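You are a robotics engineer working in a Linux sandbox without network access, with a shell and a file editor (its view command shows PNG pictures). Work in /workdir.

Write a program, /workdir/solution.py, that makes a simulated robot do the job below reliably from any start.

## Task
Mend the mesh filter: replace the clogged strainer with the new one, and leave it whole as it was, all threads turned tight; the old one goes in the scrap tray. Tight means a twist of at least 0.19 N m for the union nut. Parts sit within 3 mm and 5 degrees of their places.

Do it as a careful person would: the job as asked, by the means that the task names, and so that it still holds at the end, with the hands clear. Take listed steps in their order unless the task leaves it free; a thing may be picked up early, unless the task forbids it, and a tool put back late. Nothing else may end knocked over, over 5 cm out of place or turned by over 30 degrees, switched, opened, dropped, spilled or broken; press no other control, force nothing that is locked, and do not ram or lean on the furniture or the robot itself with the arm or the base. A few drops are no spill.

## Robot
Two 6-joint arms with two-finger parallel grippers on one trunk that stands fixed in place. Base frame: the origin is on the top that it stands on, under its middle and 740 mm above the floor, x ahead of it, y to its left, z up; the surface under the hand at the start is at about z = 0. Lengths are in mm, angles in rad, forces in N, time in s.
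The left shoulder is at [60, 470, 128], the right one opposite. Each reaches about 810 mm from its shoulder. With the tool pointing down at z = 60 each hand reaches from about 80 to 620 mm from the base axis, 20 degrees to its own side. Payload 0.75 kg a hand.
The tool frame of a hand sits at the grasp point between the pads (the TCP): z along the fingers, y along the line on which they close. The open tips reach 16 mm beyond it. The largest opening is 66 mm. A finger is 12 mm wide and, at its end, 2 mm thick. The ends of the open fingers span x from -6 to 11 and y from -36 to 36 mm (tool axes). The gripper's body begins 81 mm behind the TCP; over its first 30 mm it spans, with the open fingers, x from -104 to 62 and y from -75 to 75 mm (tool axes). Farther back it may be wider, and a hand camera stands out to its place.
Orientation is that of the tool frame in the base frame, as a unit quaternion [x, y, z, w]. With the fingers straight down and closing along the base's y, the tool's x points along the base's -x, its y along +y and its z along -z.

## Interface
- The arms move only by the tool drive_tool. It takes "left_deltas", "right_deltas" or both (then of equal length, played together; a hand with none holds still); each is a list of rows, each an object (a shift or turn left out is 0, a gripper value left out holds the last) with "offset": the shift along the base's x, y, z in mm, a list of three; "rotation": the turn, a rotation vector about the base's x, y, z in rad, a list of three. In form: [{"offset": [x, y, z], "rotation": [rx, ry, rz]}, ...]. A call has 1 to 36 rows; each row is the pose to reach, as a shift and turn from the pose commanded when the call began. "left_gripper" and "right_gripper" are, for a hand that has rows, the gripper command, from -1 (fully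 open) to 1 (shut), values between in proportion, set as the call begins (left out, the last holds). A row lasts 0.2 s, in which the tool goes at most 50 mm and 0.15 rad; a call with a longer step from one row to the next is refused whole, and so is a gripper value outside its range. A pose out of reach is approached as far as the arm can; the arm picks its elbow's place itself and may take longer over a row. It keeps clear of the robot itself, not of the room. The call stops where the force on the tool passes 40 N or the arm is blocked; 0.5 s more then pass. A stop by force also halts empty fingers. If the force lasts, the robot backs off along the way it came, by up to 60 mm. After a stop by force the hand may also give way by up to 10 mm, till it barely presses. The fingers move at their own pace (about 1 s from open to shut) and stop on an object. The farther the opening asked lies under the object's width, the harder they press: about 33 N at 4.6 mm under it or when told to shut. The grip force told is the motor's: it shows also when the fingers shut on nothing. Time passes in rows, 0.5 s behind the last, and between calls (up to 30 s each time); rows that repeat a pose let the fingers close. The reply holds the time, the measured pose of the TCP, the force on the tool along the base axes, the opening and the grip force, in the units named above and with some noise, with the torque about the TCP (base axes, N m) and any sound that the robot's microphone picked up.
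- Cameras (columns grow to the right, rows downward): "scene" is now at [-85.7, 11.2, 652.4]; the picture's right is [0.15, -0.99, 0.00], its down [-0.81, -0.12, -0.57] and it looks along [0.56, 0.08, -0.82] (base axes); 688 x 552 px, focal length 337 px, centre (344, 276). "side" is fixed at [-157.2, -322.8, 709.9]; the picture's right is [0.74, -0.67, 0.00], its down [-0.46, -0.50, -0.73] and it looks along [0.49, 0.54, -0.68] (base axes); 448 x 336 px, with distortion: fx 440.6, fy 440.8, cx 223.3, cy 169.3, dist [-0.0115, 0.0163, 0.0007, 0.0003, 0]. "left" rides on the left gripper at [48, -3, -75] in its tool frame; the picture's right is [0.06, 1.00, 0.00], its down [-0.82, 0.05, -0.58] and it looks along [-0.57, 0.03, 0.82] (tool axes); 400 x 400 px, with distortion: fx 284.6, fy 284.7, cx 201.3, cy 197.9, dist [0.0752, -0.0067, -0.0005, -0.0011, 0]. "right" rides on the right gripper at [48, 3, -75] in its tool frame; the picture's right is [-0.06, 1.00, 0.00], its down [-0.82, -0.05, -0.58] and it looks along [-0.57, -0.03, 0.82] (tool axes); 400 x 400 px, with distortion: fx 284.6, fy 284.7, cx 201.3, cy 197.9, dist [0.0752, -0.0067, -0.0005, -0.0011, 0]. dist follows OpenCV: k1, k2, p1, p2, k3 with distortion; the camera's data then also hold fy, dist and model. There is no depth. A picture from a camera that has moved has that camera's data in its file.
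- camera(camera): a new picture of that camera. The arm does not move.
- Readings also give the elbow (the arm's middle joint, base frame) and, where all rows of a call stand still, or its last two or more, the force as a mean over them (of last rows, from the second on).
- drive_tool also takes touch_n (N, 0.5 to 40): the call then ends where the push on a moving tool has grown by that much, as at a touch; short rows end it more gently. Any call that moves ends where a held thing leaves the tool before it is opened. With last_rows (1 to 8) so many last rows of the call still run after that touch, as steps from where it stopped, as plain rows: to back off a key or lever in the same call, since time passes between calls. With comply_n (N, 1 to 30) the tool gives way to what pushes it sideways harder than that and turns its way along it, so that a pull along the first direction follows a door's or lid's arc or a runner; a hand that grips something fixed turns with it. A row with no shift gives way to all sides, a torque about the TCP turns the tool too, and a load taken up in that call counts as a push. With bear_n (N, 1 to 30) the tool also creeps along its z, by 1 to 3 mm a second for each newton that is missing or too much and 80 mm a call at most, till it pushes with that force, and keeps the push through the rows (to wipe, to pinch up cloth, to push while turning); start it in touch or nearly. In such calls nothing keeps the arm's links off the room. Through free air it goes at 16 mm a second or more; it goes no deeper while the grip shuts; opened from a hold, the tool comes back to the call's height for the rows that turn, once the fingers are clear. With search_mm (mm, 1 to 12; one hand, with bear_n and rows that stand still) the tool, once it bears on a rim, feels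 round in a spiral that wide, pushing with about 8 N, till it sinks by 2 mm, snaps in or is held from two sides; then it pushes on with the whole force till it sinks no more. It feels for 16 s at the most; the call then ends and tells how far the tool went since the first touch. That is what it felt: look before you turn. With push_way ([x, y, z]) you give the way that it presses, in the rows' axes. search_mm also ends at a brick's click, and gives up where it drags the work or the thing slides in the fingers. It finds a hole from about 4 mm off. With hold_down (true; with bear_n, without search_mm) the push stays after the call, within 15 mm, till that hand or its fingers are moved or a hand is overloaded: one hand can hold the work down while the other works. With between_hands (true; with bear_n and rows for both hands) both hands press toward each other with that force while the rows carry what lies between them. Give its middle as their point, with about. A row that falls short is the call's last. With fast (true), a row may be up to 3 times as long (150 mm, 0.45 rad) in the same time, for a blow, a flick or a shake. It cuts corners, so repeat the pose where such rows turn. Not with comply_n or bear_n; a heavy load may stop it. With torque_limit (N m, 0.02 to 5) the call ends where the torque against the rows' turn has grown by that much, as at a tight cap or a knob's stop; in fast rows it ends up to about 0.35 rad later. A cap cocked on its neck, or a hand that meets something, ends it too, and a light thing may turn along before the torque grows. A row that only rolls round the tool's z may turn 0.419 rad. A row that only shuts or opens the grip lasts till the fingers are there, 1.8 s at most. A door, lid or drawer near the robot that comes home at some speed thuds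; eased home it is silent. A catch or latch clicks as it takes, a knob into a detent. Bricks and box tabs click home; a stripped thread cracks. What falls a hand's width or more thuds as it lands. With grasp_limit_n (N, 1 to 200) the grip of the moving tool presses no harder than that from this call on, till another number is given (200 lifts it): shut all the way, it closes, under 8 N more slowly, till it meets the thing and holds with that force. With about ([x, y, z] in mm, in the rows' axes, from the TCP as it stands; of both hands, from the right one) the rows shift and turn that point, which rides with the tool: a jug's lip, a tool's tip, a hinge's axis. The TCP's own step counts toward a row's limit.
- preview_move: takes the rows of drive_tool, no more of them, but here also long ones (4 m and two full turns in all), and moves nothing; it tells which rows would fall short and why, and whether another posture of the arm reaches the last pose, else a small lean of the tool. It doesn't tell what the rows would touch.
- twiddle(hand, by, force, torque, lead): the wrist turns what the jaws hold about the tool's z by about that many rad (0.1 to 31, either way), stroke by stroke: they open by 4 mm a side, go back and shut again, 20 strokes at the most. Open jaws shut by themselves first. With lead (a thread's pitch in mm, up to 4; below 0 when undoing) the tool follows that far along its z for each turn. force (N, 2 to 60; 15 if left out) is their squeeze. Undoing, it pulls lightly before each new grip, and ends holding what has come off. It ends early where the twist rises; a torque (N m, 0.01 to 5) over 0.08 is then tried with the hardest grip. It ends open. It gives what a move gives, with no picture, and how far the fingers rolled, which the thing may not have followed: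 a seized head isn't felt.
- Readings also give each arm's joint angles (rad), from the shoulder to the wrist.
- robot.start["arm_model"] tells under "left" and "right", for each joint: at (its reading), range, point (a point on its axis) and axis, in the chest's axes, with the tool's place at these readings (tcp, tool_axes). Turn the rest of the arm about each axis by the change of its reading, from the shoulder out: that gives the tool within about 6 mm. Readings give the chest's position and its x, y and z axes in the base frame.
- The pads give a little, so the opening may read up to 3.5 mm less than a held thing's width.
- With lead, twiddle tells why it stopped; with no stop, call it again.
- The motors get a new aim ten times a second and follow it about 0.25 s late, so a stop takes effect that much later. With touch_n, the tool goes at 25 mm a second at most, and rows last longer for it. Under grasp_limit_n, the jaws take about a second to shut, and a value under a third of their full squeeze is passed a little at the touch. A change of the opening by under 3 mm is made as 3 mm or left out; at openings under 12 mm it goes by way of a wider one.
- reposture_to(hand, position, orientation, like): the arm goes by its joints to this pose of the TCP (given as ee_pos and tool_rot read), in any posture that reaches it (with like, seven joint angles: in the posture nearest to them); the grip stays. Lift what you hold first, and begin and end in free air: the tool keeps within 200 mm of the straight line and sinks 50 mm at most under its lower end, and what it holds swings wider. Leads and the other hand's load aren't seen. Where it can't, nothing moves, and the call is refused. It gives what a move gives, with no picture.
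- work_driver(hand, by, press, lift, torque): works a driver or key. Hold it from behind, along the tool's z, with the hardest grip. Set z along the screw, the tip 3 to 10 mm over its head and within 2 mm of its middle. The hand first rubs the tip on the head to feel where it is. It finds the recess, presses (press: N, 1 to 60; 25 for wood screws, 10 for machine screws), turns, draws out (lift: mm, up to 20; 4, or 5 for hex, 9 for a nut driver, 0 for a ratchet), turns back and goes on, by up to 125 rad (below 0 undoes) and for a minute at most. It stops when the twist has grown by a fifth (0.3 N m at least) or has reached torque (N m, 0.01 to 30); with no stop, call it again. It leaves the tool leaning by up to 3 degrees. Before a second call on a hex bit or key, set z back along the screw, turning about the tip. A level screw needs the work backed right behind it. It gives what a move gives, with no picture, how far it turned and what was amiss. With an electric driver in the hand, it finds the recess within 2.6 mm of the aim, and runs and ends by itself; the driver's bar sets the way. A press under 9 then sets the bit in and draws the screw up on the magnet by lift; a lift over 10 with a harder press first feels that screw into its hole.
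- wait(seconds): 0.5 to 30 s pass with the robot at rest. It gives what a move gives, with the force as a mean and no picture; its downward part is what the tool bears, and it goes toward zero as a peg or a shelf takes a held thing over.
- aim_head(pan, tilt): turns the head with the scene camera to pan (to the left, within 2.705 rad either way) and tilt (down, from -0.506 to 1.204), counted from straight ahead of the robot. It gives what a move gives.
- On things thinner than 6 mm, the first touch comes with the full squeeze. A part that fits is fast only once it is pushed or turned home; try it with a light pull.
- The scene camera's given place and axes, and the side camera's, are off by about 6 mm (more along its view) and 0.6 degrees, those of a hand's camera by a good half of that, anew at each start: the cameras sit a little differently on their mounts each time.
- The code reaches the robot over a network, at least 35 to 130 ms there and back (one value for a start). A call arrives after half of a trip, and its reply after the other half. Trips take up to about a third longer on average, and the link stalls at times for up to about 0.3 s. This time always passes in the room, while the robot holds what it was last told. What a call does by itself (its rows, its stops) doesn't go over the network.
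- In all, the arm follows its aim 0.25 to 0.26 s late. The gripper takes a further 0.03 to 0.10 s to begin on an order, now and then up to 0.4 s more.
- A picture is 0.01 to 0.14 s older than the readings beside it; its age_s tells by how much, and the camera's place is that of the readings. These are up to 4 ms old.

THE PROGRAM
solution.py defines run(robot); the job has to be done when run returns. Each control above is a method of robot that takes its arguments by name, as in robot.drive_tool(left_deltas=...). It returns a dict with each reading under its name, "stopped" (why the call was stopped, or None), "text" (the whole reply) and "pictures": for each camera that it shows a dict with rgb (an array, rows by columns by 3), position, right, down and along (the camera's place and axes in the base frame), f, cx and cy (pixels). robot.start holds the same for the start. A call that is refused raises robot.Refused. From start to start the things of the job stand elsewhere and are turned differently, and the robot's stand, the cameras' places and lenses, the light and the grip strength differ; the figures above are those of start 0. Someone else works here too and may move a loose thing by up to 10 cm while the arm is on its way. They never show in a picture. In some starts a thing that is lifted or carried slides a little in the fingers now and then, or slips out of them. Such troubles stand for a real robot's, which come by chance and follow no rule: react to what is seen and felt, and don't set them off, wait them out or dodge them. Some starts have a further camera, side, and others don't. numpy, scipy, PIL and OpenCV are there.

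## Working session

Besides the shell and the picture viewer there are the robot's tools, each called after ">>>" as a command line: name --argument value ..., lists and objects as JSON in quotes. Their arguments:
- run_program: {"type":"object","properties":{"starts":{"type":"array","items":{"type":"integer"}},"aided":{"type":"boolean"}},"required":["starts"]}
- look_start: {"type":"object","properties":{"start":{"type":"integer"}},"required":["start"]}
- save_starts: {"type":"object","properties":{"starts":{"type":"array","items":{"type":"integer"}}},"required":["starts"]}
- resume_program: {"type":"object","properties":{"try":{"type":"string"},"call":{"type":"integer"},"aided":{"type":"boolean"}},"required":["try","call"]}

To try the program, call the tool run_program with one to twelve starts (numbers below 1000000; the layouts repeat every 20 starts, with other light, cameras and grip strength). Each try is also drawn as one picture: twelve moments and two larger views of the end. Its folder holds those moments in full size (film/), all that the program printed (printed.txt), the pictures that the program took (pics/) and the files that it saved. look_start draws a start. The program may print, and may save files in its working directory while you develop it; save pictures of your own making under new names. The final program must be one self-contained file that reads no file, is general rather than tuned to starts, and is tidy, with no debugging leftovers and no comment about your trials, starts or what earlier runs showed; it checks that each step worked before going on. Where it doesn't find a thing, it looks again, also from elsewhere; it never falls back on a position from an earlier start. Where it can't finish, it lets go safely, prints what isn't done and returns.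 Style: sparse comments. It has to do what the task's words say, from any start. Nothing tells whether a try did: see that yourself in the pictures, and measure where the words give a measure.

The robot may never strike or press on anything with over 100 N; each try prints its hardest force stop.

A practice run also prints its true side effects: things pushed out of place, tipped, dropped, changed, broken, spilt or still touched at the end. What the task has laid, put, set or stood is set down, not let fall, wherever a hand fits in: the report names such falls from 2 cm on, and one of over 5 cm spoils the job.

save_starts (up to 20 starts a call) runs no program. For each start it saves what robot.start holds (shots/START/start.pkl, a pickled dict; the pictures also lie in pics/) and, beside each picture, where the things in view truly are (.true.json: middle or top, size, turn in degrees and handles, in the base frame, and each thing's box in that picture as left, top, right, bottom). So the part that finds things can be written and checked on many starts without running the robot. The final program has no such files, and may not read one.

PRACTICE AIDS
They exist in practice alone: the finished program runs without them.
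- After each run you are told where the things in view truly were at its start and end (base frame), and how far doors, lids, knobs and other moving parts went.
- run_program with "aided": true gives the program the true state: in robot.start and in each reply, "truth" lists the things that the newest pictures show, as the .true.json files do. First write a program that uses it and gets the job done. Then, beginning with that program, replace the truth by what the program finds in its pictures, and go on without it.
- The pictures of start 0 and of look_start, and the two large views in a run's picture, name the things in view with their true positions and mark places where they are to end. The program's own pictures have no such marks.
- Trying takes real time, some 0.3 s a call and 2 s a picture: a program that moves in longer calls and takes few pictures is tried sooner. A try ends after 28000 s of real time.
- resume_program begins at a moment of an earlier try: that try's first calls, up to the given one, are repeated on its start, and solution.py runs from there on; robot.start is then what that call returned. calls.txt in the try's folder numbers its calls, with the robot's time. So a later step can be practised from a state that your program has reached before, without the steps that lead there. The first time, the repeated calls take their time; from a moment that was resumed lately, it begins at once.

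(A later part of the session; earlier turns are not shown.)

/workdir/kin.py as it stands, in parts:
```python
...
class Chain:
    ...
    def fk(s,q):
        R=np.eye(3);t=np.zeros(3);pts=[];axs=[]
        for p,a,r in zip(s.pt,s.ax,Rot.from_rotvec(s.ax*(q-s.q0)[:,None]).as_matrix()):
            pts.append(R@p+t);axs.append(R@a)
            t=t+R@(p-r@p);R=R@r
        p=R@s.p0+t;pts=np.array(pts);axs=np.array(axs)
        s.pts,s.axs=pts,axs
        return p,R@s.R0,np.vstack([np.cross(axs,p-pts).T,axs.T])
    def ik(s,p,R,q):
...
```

```bash
cd /workdir; cat > an1.py <<'E'
import pickle,sys,numpy as np
from kin import *
np.set_printoptions(precision=1,suppress=True,linewidth=220)
for r in ('011_start2','011_start10','011_start12'):
    D=pickle.load(open(f'runs/{r}/log.pkl','rb'))
    for h in('right','left'):
        c=Chain(D['start'],h);print(r,h)
        rows={}
        for e in D['log']:
            if e['h']!=h: continue
            L=e['L'];q=np.array(L[h+'_joint angles'])[c.use]
            qc,_=c.ik(*e['cmd'],q)
            rows.setdefault(e['tag'],[]).append((qc,q,c.fk(q)[2].T@np.r_[np.array(L[h+'_force'])/1000,L[h+'_wrist_torque']]))
        for j in range(6):
            a=rows['j%d'%j]
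            print(' j',j,'lag',np.array([(x[0]-x[1])[j]*1000 for x in a]),'tau',np.array([x[2][j]*10 for x in a]))
        if r=='011_start2':
            pq=None
            for qc,q,t in rows['view']:
                if pq is not None: print('   ',(qc-q)*1000,np.sign(qc-pq),t*10)
                pq=qc
E
python3 an1.py
```

```text
011_start2 right
 j 0 lag [-345.6 -346.6 -355.6 -349.6 -350.6 -351.6 -349.6 -347.6 -344.6 -340.6 -344.6 -344.6 -339.6] tau [ 8.5 -0.7  4.1  1.2 11.1  8.4 10.7  8.  12.2  6.7  4.8  5.  -3.2]
 j 1 lag [161.3 161.3 151.3 141.3 136.3 135.3 135.3 132.3 129.3 141.3 151.3 156.3 159.3] tau [-6.7 -7.4  2.9  9.4  9.2 13.3 14.9 11.9 15.3  4.  -4.2 -6.2 -8.3]
 j 2 lag [-278.1 -280.1 -289.1 -290.1 -291.1 -292.1 -294.1 -293.1 -296.1 -286.1 -278.1 -280.1 -280.1] tau [-12.9  -9.7  23.9  22.1  22.3  18.8  19.8  18.8  20.5  12.   -7.3  -1.8 -12. ]
 j 3 lag [566. 570. 562. 559. 556. 555. 556. 555. 554. 561. 565. 566. 565.] tau [ 2.6  0.7  0.1 -3.9 -0.9 -1.7  0.3 -2.2 -1.8 -0.9  0.2  5.5  1.8]
 j 4 lag [51.2 53.2 39.2 40.2 36.2 40.2 37.2 36.2 25.2 44.2 45.2 44.2 47.2] tau [ -6.2  -3.4  10.6   7.2   6.6   6.2   8.4   6.7  12.3 -10.9  -9.1  -2.3  -8.3]
 j 5 lag [1506.2 1515.2 1505.2 1504.2 1492.2 1493.2 1487.2 1486.2 1482.2 1486.2 1496.2 1499.2 1500.2] tau [-0.1 -0.3  0.4  0.   0.2  0.1  0.5  0.1  0.6 -0.1 -0.1 -0.1  0. ]
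    [ 1.3 -9.4 -2.5 -1.9 -0.9  4. ] [ 1. -1.  1. -1. -1.  1.] [ -5.5   1.  -25.6  -1.  -15.5   0.4]
    [  8.4 -10.   17.  -17.6 -34.3   0.1] [-1.  1. -1.  1.  1. -1.] [-3.  14.6 35.3 -0.7 22.6  0.2]
    [ -9.3 -20.3  17.1  27.9 -28.1 -23.9] [ 1. -1.  1.  1. -1.  1.] [ -3.    3.  -27.3  -0.4 -18.9   0.3]
    [ 10.1  -6.6  10.2 -19.5 -19.3  -3.3] [-1.  1. -1. -1.  1. -1.] [ 2.  15.9 33.7  0.5 25.3 -0. ]
    [  2.5 -14.3   0.3 -13.1  -6.2  12.2] [-1. -1.  1.  1. -1.  1.] [  2.4  -3.  -32.4   2.5 -21.8  -0.1]
    [  5.  -25.4  44.8 -21.5 -38.1  -2.5] [-1.  1. -1. -1.  1. -1.] [ 4.  15.7 32.1  1.5 31.2  0. ]
    [ -8.4  -6.1  10.1  22.6 -24.6 -13.4] [ 1. -1.  1.  1. -1.  1.] [ 1.6 11.6 34.1  1.  22.9  0.2]
    [ 2.7 -3.7 -3.4  0.5 -3.7 -4.2] [ 1. -1.  1. -1. -1. -1.] [ -0.2   1.4 -24.4  -0.3 -15.6   0.3]
    [  7.1   7.7  -7.7 -25.8  -9.7  12.9] [-1.  1. -1.  1.  1. -1.] [ 2.4 10.3 30.7  1.2 16.1  0.5]
    [ 11.2  -7.1   7.9 -21.5 -22.5   2.3] [ 1.  1. -1. -1.  1. -1.] [ 4.5 11.8 32.7  2.3 26.2 -0.2]
    [-151.   -35.2   46.9  479.5   -0.2    5.7] [-1. -1.  1.  1. -1. -1.] [  0.8   4.2 -21.3   0.6 -14.    0.5]
    [ -51.4  529.  -898.7   89.9  905.  1764.2] [ 1.  1. -1. -1.  1.  1.] [ -0.7   3.2 -21.2  -0.  -12.7   0.5]
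    [-229.8  290.7 -585.1  564.5   91.1 1877.4] [ 1.  1. -1. -1.  1.  1.] [-11.5   8.   24.1   1.   23.9   0. ]
    [-237.   283.  -693.6  557.3  206.9 1751.3] [ 1. -1.  1. -1. -1. -1.] [ 19.4  -6.1 -34.3  -1.3 -33.3  -0.1]
    [ 167.7 -168.8  209.9 -347.3 -624.6 2138.4] [-1. -1.  1.  1. -1.  1.] [-10.1   6.7 -23.2   0.8 -18.6   0. ]
    [-243.6  129.8 -367.2  560.3   42.7 1757.2] [ 1.  1. -1. -1.  1. -1.] [  6.9   8.7  -6.6   2.6 -13.4  -0.1]
    [-132.9  550.9 -961.6  318.3  875.8 1597.3] [-1. -1.  1. -1. -1. -1.] [  7.9   5.1 -25.8  -1.2 -18.   -0.4]
    [-240.5  470.2 -891.4  545.8  546.6 1585.4] [ 1.  1. -1.  1.  1.  1.] [-10.5   2.2  24.7   3.3  17.6   0. ]
    [ 211.6 -125.7  165.9 -488.5 -583.6 2288. ] [-1. -1.  1.  1. -1.  1.] [ -8.8   4.4 -23.    1.5 -16.8  -0.7]
    [-247.5  180.9 -457.4  564.2  112.9 1734.7] [ 1.  1. -1. -1.  1. -1.] [ 17.7   2.5 -29.7  -0.  -29.7  -0.2]
    [ -261.6   486.7 -1026.1   571.1   468.1  1685.3] [ 1.  1. -1. -1.  1. -1.] [ 15.2  -1.  -32.   -2.  -28.2  -0. ]
011_start2 left
 j 0 lag [135.7 140.7 131.7 132.7 130.7 131.7 128.7 128.7 124.7 132.7 135.7 135.7 138.7] tau [-5.7 -4.5 -2.8  3.  -3.5 -1.1 -0.4  6.7 -1.2  2.  -3.8 -0.1 -2.3]
 j 1 lag [-131.4 -133.4 -143.4 -153.4 -158.4 -156.4 -152.4 -153.4 -156.4 -142.4 -132.4 -126.4 -130.4] tau [-3.2  4.3 -0.5 -2.7  2.8 -5.1  0.6 -5.5  5.3 -2.3 -7.3 -8.9  2.9]
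 j 2 lag [ 93.6 101.6  91.6  90.6  81.6  82.6  79.6  86.6  80.6  87.6  91.6  93.6  94.6] tau [-12.7 -13.2  10.8  26.8   9.4  25.7  25.8  12.9  25.1 -16.7 -14.9  -8.8  -2.4]
 j 3 lag [-129. -127. -143. -136. -140. -140. -137. -136. -142. -134. -133. -134. -129.] tau [-0.8  0.3  3.5  1.   2.7  2.   0.5 -0.5 -0.5  1.   0.2 -2.6 -1.1]
 j 4 lag [220.4 218.4 209.4 206.4 215.4 213.4 220.4 224.4 219.4 230.4 230.4 224.4 226.4] tau [10.2  3.5  4.7  9.6 -8.  -0.8 -7.4 -8.9 10.5 -3.9 -3.6  6.   3.7]
 j 5 lag [3064.1 3056.1 3046.1 3052.1 3058.1 3050.1 3035.1 3020.1 2990.1 3001.1 2997.1 2998.1 2996.1] tau [ 0.  -0.   0.2  0.4 -0.3  0.3  0.2  0.5  0.4  0.2 -0.1 -0.   0.2]
    [  5.4  14.8 -28.4  -9.8  11.2  -0.7] [ 1.  1. -1.  1.  1. -1.] [ 0.3  3.1 14.7 -0.9 11.2  0.4]
    [  3.7  13.3 -25.9 -10.8   8.5  -2.5] [-1.  1. -1.  1.  1. -1.] [ 1.  18.8 33.2  0.3 23.   0.2]
    [ -1.8 -28.8  21.9  15.3 -35.8  -6.6] [ 1. -1.  1.  1. -1.  1.] [ -4.1  -4.9 -37.1  -1.3 -26.1   0.1]
    [  4.5  -6.3  10.7 -17.3 -32.4   3.3] [-1. -1.  1.  1.  1. -1.] [ 5.8  5.6 23.7  1.3 14.8 -0.4]
    [ 2.3  4.  -5.9 -0.8  0.   5.2] [ 1.  1.  1. -1. -1.  1.] [-0.9  2.   1.7 -0.9 -0.8 -0.3]
    [  1.7  -9.4  13.7 -14.7 -30.6  -1.3] [-1.  1. -1.  1.  1. -1.] [-0.3  7.5 24.3 -0.1 15.5  0.4]
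    [ -8.1 -13.2  11.6  35.7 -35.8 -34.9] [ 1. -1.  1. -1. -1.  1.] [  1.8   5.6 -17.4  -0.5 -11.4  -0.1]
    [ -2.8  10.7 -16.7   7.3   5.7  -9.1] [-1.  1. -1.  1.  1. -1.] [ 0.3  4.  26.2  1.4 15.4  0.1]
    [  2.9   1.   -4.5 -17.4 -11.    0.4] [-1.  1. -1.  1.  1. -1.] [ 4.4 14.5 35.8  2.4 27.3 -0.4]
    [  4.5 -16.3 -20.9 -14.    8.8   1.9] [ 1. -1. -1.  1.  1.  1.] [  0.4  10.  -10.2   0.6 -17.2  -0.2]
    [ -5.3 -19.7  14.5  21.7 -29.  -15.8] [-1. -1.  1.  1. -1.  1.] [ -6.2  -1.1 -28.   -0.8 -17.2   0.6]
    [  7.4   9.4 -21.1 -16.1   7.3  -3.1] [-1.  1. -1. -1.  1. -1.] [ 2.5 13.1 33.   1.5 25.6 -0.1]
    [  8.8 -17.6  -2.4 -11.7  -5.5   7.5] [ 1. -1.  1.  1. -1.  1.] [ -2.8  -5.2 -35.6  -0.2 -26.7   0.2]
    [  2.3  18.7 -38.2   0.6  19.8   1.5] [ 1.  1. -1.  1.  1.  1.] [ 0.2 15.3 34.3 -0.2 25.5  0.1]
    [ -4.5 -25.5  19.3  16.2 -35.5 -13.2] [ 1. -1.  1. -1. -1.  1.] [ -3.2  -1.  -31.   -1.2 -20.8   0.3]
    [  0.3  11.1 -17.4   1.6   4.3  -7.8] [-1.  1. -1.  1.  1. -1.] [-0.4 11.9 34.   1.2 21.8  0. ]
    [  9.2 -29.1  52.8 -23.7 -44.2  -2.5] [-1.  1. -1.  1.  1. -1.] [ 5.  16.8 27.1  2.1 26.9 -0.5]
    [ 12.2 -24.1   8.6 -24.1 -19.5  16.3] [ 1. -1.  1. -1. -1.  1.] [ -1.4  -6.4 -38.4   0.1 -27.4  -0.4]
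    [-57.9  -9.6  13.7 158.8  15.5 -15.3] [-1. -1.  1.  1. -1. -1.] [  0.7   3.  -20.3   2.2 -11.3   0.5]
    [ 297.4  154.6 -322.7 -345.6  333.6  -15.3] [ 1.  1. -1. -1.  1.  0.] [-4.7  9.  -9.2  1.  -6.7  1.4]
    [ 212.6  341.7 -636.2 -106.2  497.6 -178.3] [-1.  1. -1.  1.  1.  0.] [-3.5  6.7 28.9 -2.3 18.9 -0. ]
011_start10 right
 j 0 lag [ 3.9  6.9  3.9  5.9  2.9  4.9  3.9  3.9  8.9 11.9  7.9 10.9 11.9] tau [-3.3  0.2  0.   1.1 -0.5  0.   2.5  0.5 -2.5  1.2  2.   1.3 -3.1]
 j 1 lag [ 10.5  10.5  -0.5 -10.5 -19.5 -16.5 -14.5 -14.5 -21.5  -6.5   3.5   6.5   9.5] tau [-8.7 -9.8 -2.7 13.6 11.4 11.6  8.7  7.4 15.7  4.2 -9.9 -3.6 -8. ]
 j 2 lag [ -0.5   0.5  -9.5 -11.5 -10.5  -8.5  -9.5  -7.5 -11.5  -1.5   2.5   4.5   0.5] tau [-17.  -15.5  13.5  32.7  30.8  25.9  29.   19.3  27.3 -15.  -21.4 -16.4 -20.1]
 j 3 lag [ -6.9  -7.9 -13.9 -16.9 -14.9 -16.9 -14.9 -17.9 -15.9  -6.9 -10.9 -12.9  -4.9] tau [-1.7  0.3  3.   1.3  0.8  2.4  1.2  1.2  0.9 -1.5  1.3  0.  -0.1]
 j 4 lag [  0.4   0.4 -10.6  -6.6 -12.6  -6.6 -13.6  -5.6 -11.6  -1.6   1.4   2.4   1.4] tau [-4.8 -0.1  8.1  1.6  7.9 -3.3  8.4 -6.4  6.1  0.5 -3.2 -7.1 -2.3]
 j 5 lag [ 8.3 10.3 -2.7 -1.7 -1.7  2.3  1.3  0.3  4.3 10.3  9.3  7.3  4.3] tau [-0.2 -0.3  0.2  0.3 -0.   0.1  0.2  0.2  0.1 -0.3 -0.1 -0.1 -0.1]
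011_start10 left
 j 0 lag [10.4 10.4  6.4  6.4  5.4  5.4  6.4  5.4  7.4 12.4 12.4 11.4 11.4] tau [-1.8 -3.6 -3.4  2.  -0.3 -0.9  1.8  3.8 -0.5 -3.4 -0.4 -1.3  2.4]
 j 1 lag [  8.3  16.3   2.3  -7.7 -12.7 -13.7 -16.7 -17.7 -16.7  -6.7   3.3  11.3  11.3] tau [ -9.3 -10.2   4.3   6.    9.8   4.9   9.1  17.5  13.9  -1.    0.6  -6.7  -5. ]
 j 2 lag [  6.9   3.9  -6.1 -11.1  -7.1 -10.1  -6.1 -11.1 -11.1  -0.1   8.9   2.9   7.9] tau [ -9.8 -10.1  17.5  18.5  24.4  24.   28.   21.   22.  -13.6  -7.1  -7.3  -8.5]
 j 3 lag [-12. -12. -27. -24. -23. -19. -24. -23. -23. -14. -20. -13. -19.] tau [-0.8 -1.   1.6  2.3  2.2 -0.2  1.8  0.7  0.5 -0.7  0.8 -0.2 -1.5]
 j 4 lag [ -4.9  -6.9  -9.9 -13.9 -19.9 -17.9 -20.9 -15.9 -14.9 -10.9  -8.9  -9.9  -8.9] tau [-2.4  3.2 -0.6  2.  15.3 10.4 15.3  7.5  4.6  7.4  8.4  7.   7. ]
 j 5 lag [15.1  8.1  4.1 10.1  4.1  4.1  3.1  4.1  4.1 10.1 11.1 10.1 11.1] tau [-0.  -0.3  0.3  0.   0.2 -0.1  0.1  0.2  0.  -0.  -0.3 -0.3 -0.1]
011_start12 right
 j 0 lag [10.7  7.7  1.7  3.7  5.7  6.7  8.7  5.7  2.7  9.7 10.7 10.7 13.7] tau [-4.3 -1.1  5.  -2.1 -1.8  2.2 -2.2 -1.9  1.4  1.3 -0.6  1.5  0.3]
 j 1 lag [ 15.3  12.3   2.3  -7.7 -13.7 -16.7 -18.7 -15.7 -18.7  -4.7   5.3  15.3  16.3] tau [-11.4 -10.   -7.3   8.4  12.   12.5  14.3  12.7  12.3   9.2  -1.1  -9.8  -6.2]
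 j 2 lag [ 6.7  8.7 -1.3 -4.3 -0.3 -3.3 -8.3 -2.3 -4.3  3.7  4.7  7.7  5.7] tau [ -5.9 -12.5  15.5  30.8  29.9  24.6  15.1  20.   25.6 -19.9 -20.2 -10.4 -14.8]
 j 3 lag [-14. -13. -18. -22. -18. -24. -22. -20. -20. -12. -14. -15. -12.] tau [ 0.4 -0.9  1.5 -0.1  2.1 -0.7  0.7  0.7  0.6  0.9 -2.8 -0.7 -1.8]
 j 4 lag [ -6.7  -4.7 -17.7 -20.7 -16.7 -12.7 -20.7 -15.7 -21.7 -11.7  -3.7  -4.7  -6.7] tau [  2.2  -3.   11.6  19.1  11.5  -0.4  14.8  -1.    8.3  -5.4 -12.   -7.2  -5.3]
 j 5 lag [12.2 10.2 -2.8 -0.8 -1.8 -0.8 -3.8 -2.8  0.2 10.2 11.2 10.2  6.2] tau [-0.3 -0.5  0.1  0.3  0.4 -0.  -0.   0.2  0.1  0.1 -0.2 -0.5 -0.3]
011_start12 left
 j 0 lag [172.9 175.9 167.9 172.9 173.9 172.9 169.9 166.9 170.9 175.9 173.9 172.9 177.9] tau [-5.9 -5.1 -7.1 -4.9  3.5 -0.7  3.2  4.3 -0.4  0.6 -2.  -5.2 -5.1]
 j 1 lag [92.4 89.4 79.4 69.4 62.4 63.4 62.4 60.4 67.4 78.4 87.4 86.4 84.4] tau [-11.5  -7.2  -0.2   2.4  14.3  16.7  13.9  12.3   1.4  -2.1  -1.1   2.1   6.4]
 j 2 lag [-121.5 -122.5 -132.5 -136.5 -139.5 -139.5 -140.5 -145.5 -147.5 -137.5 -131.5 -126.5 -128.5] tau [-19.2 -17.6  28.7  30.6  25.2  31.7  29.2  25.7  29.1 -22.2  -8.3 -18.2 -17.4]
 j 3 lag [-171.9 -168.9 -179.9 -182.9 -178.9 -179.9 -185.9 -177.9 -183.9 -173.9 -170.9 -169.9 -175.9] tau [ 1.2 -1.7 -0.3  3.1  1.2  0.2  1.6 -1.1 -1.  -2.4 -1.1 -2.1 -1.7]
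 j 4 lag [204.7 201.7 191.7 197.7 198.7 199.7 198.7 203.7 208.7 215.7 216.7 208.7 209.7] tau [ 1.   5.4  2.8 -1.6 -1.  -2.   3.5 -5.8 -7.3 -8.5 -8.   4.9  0.8]
 j 5 lag [-3026.8 -2996.8 -3001.8 -3003.8 -2997.8 -2995.8 -2998.8 -2994.8 -2992.8 -2984.8 -2987.8 -2989.8 -2991.8] tau [ 0.4  0.1  0.2  0.1  0.   0.3  0.  -0.2  0.  -0.1 -0.4  0.2 -0.4]
```

```bash
cd /workdir; python3 - <<'E'
import pickle,numpy as np
for r in ('011_start2','011_start10','011_start12'):
    D=pickle.load(open(f'runs/{r}/log.pkl','rb'))
    for i,e in enumerate(D['log']):
        t=[l for l in e['L']['text'].split('\n') if not l.startswith(('left_','right_','time','chest','head')) and 'joints allow' not in l]
        if t and i<125: print(r,i,e['h'],e['tag'],e['cmd'][0].round(),e['L'][e['h']+'_ee_pos'],e['L'][e['h']+'_joint angles'],t)
print(D['log'][5]['L']['text'])
E
```

```text
011_start2 16 right view [302. -80. 225.] [302.1, -71.0, 216.9] [1.045, -0.023, 0.0, 1.766, -0.068, 0.763, -3.06] ['right hand out of reach, approached as far as the arm can: row 22 (row 22: joint 6 at its end (1 is at the shoulder); short by 4.0 mm and 0.122 rad)']
011_start2 17 right  [319. -59. 223.] [302.5, -71.3, 216.6] [1.049, -0.023, 0.0, 1.77, -0.084, 0.761, -3.06] ['right hand out of reach, approached as far as the arm can: row 1 (row 1: joint 6 at its end (1 is at the shoulder); short by 2.0 mm and 0.105 rad)']
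011_start2 18 right view [335. -38. 220.] [301.0, -70.5, 216.5] [1.054, -0.023, 0.0, 1.77, -0.086, 0.761, -3.058] ['right hand out of reach, approached as far as the arm can: row 1 (row 1: joint 6 at its end (1 is at the shoulder); short by 3.0 mm and 0.105 rad)']
time: 17.9
left_ee_pos: [281.3, 398.8, 300.1]
left_tool_rot: [0.0, 1.0, -0.003, -0.004]
left_force: [2.9, -1.1, 2.6]
left_wrist_torque: [0.06, 0.08, 0.02]
left_width: 66.1
left_finger_force: 0.1
left_joint angles: [0.304, -0.387, 0.0, 1.717, 0.009, 1.817, 0.305]
left_elbow: [5.0, 487.1, 428.0]
right_ee_pos: [186.3, -156.7, 202.1]
right_tool_rot: [0.56, 0.717, 0.346, -0.228]
right_force: [3.8, 6.2, 3.2]
right_wrist_torque: [-0.16, 0.07, 0.19]
right_width: 66.1
right_finger_force: 0.1
right_joint angles: [0.96, -0.487, 0.0, 2.356, 0.723, 0.618, 1.826]
right_elbow: [10.1, -541.9, 420.9]
right joints allow a turn about the tool's z of: [1.222, -4.887]
chest position: [0.0, 0.2, 127.9]
chest axes: [[1.0, 0.0, 0.0], [0.0, 1.0, 0.0], [0.0, 0.0, 1.0]]
head pan, tilt: [0.168, 1.08]
```

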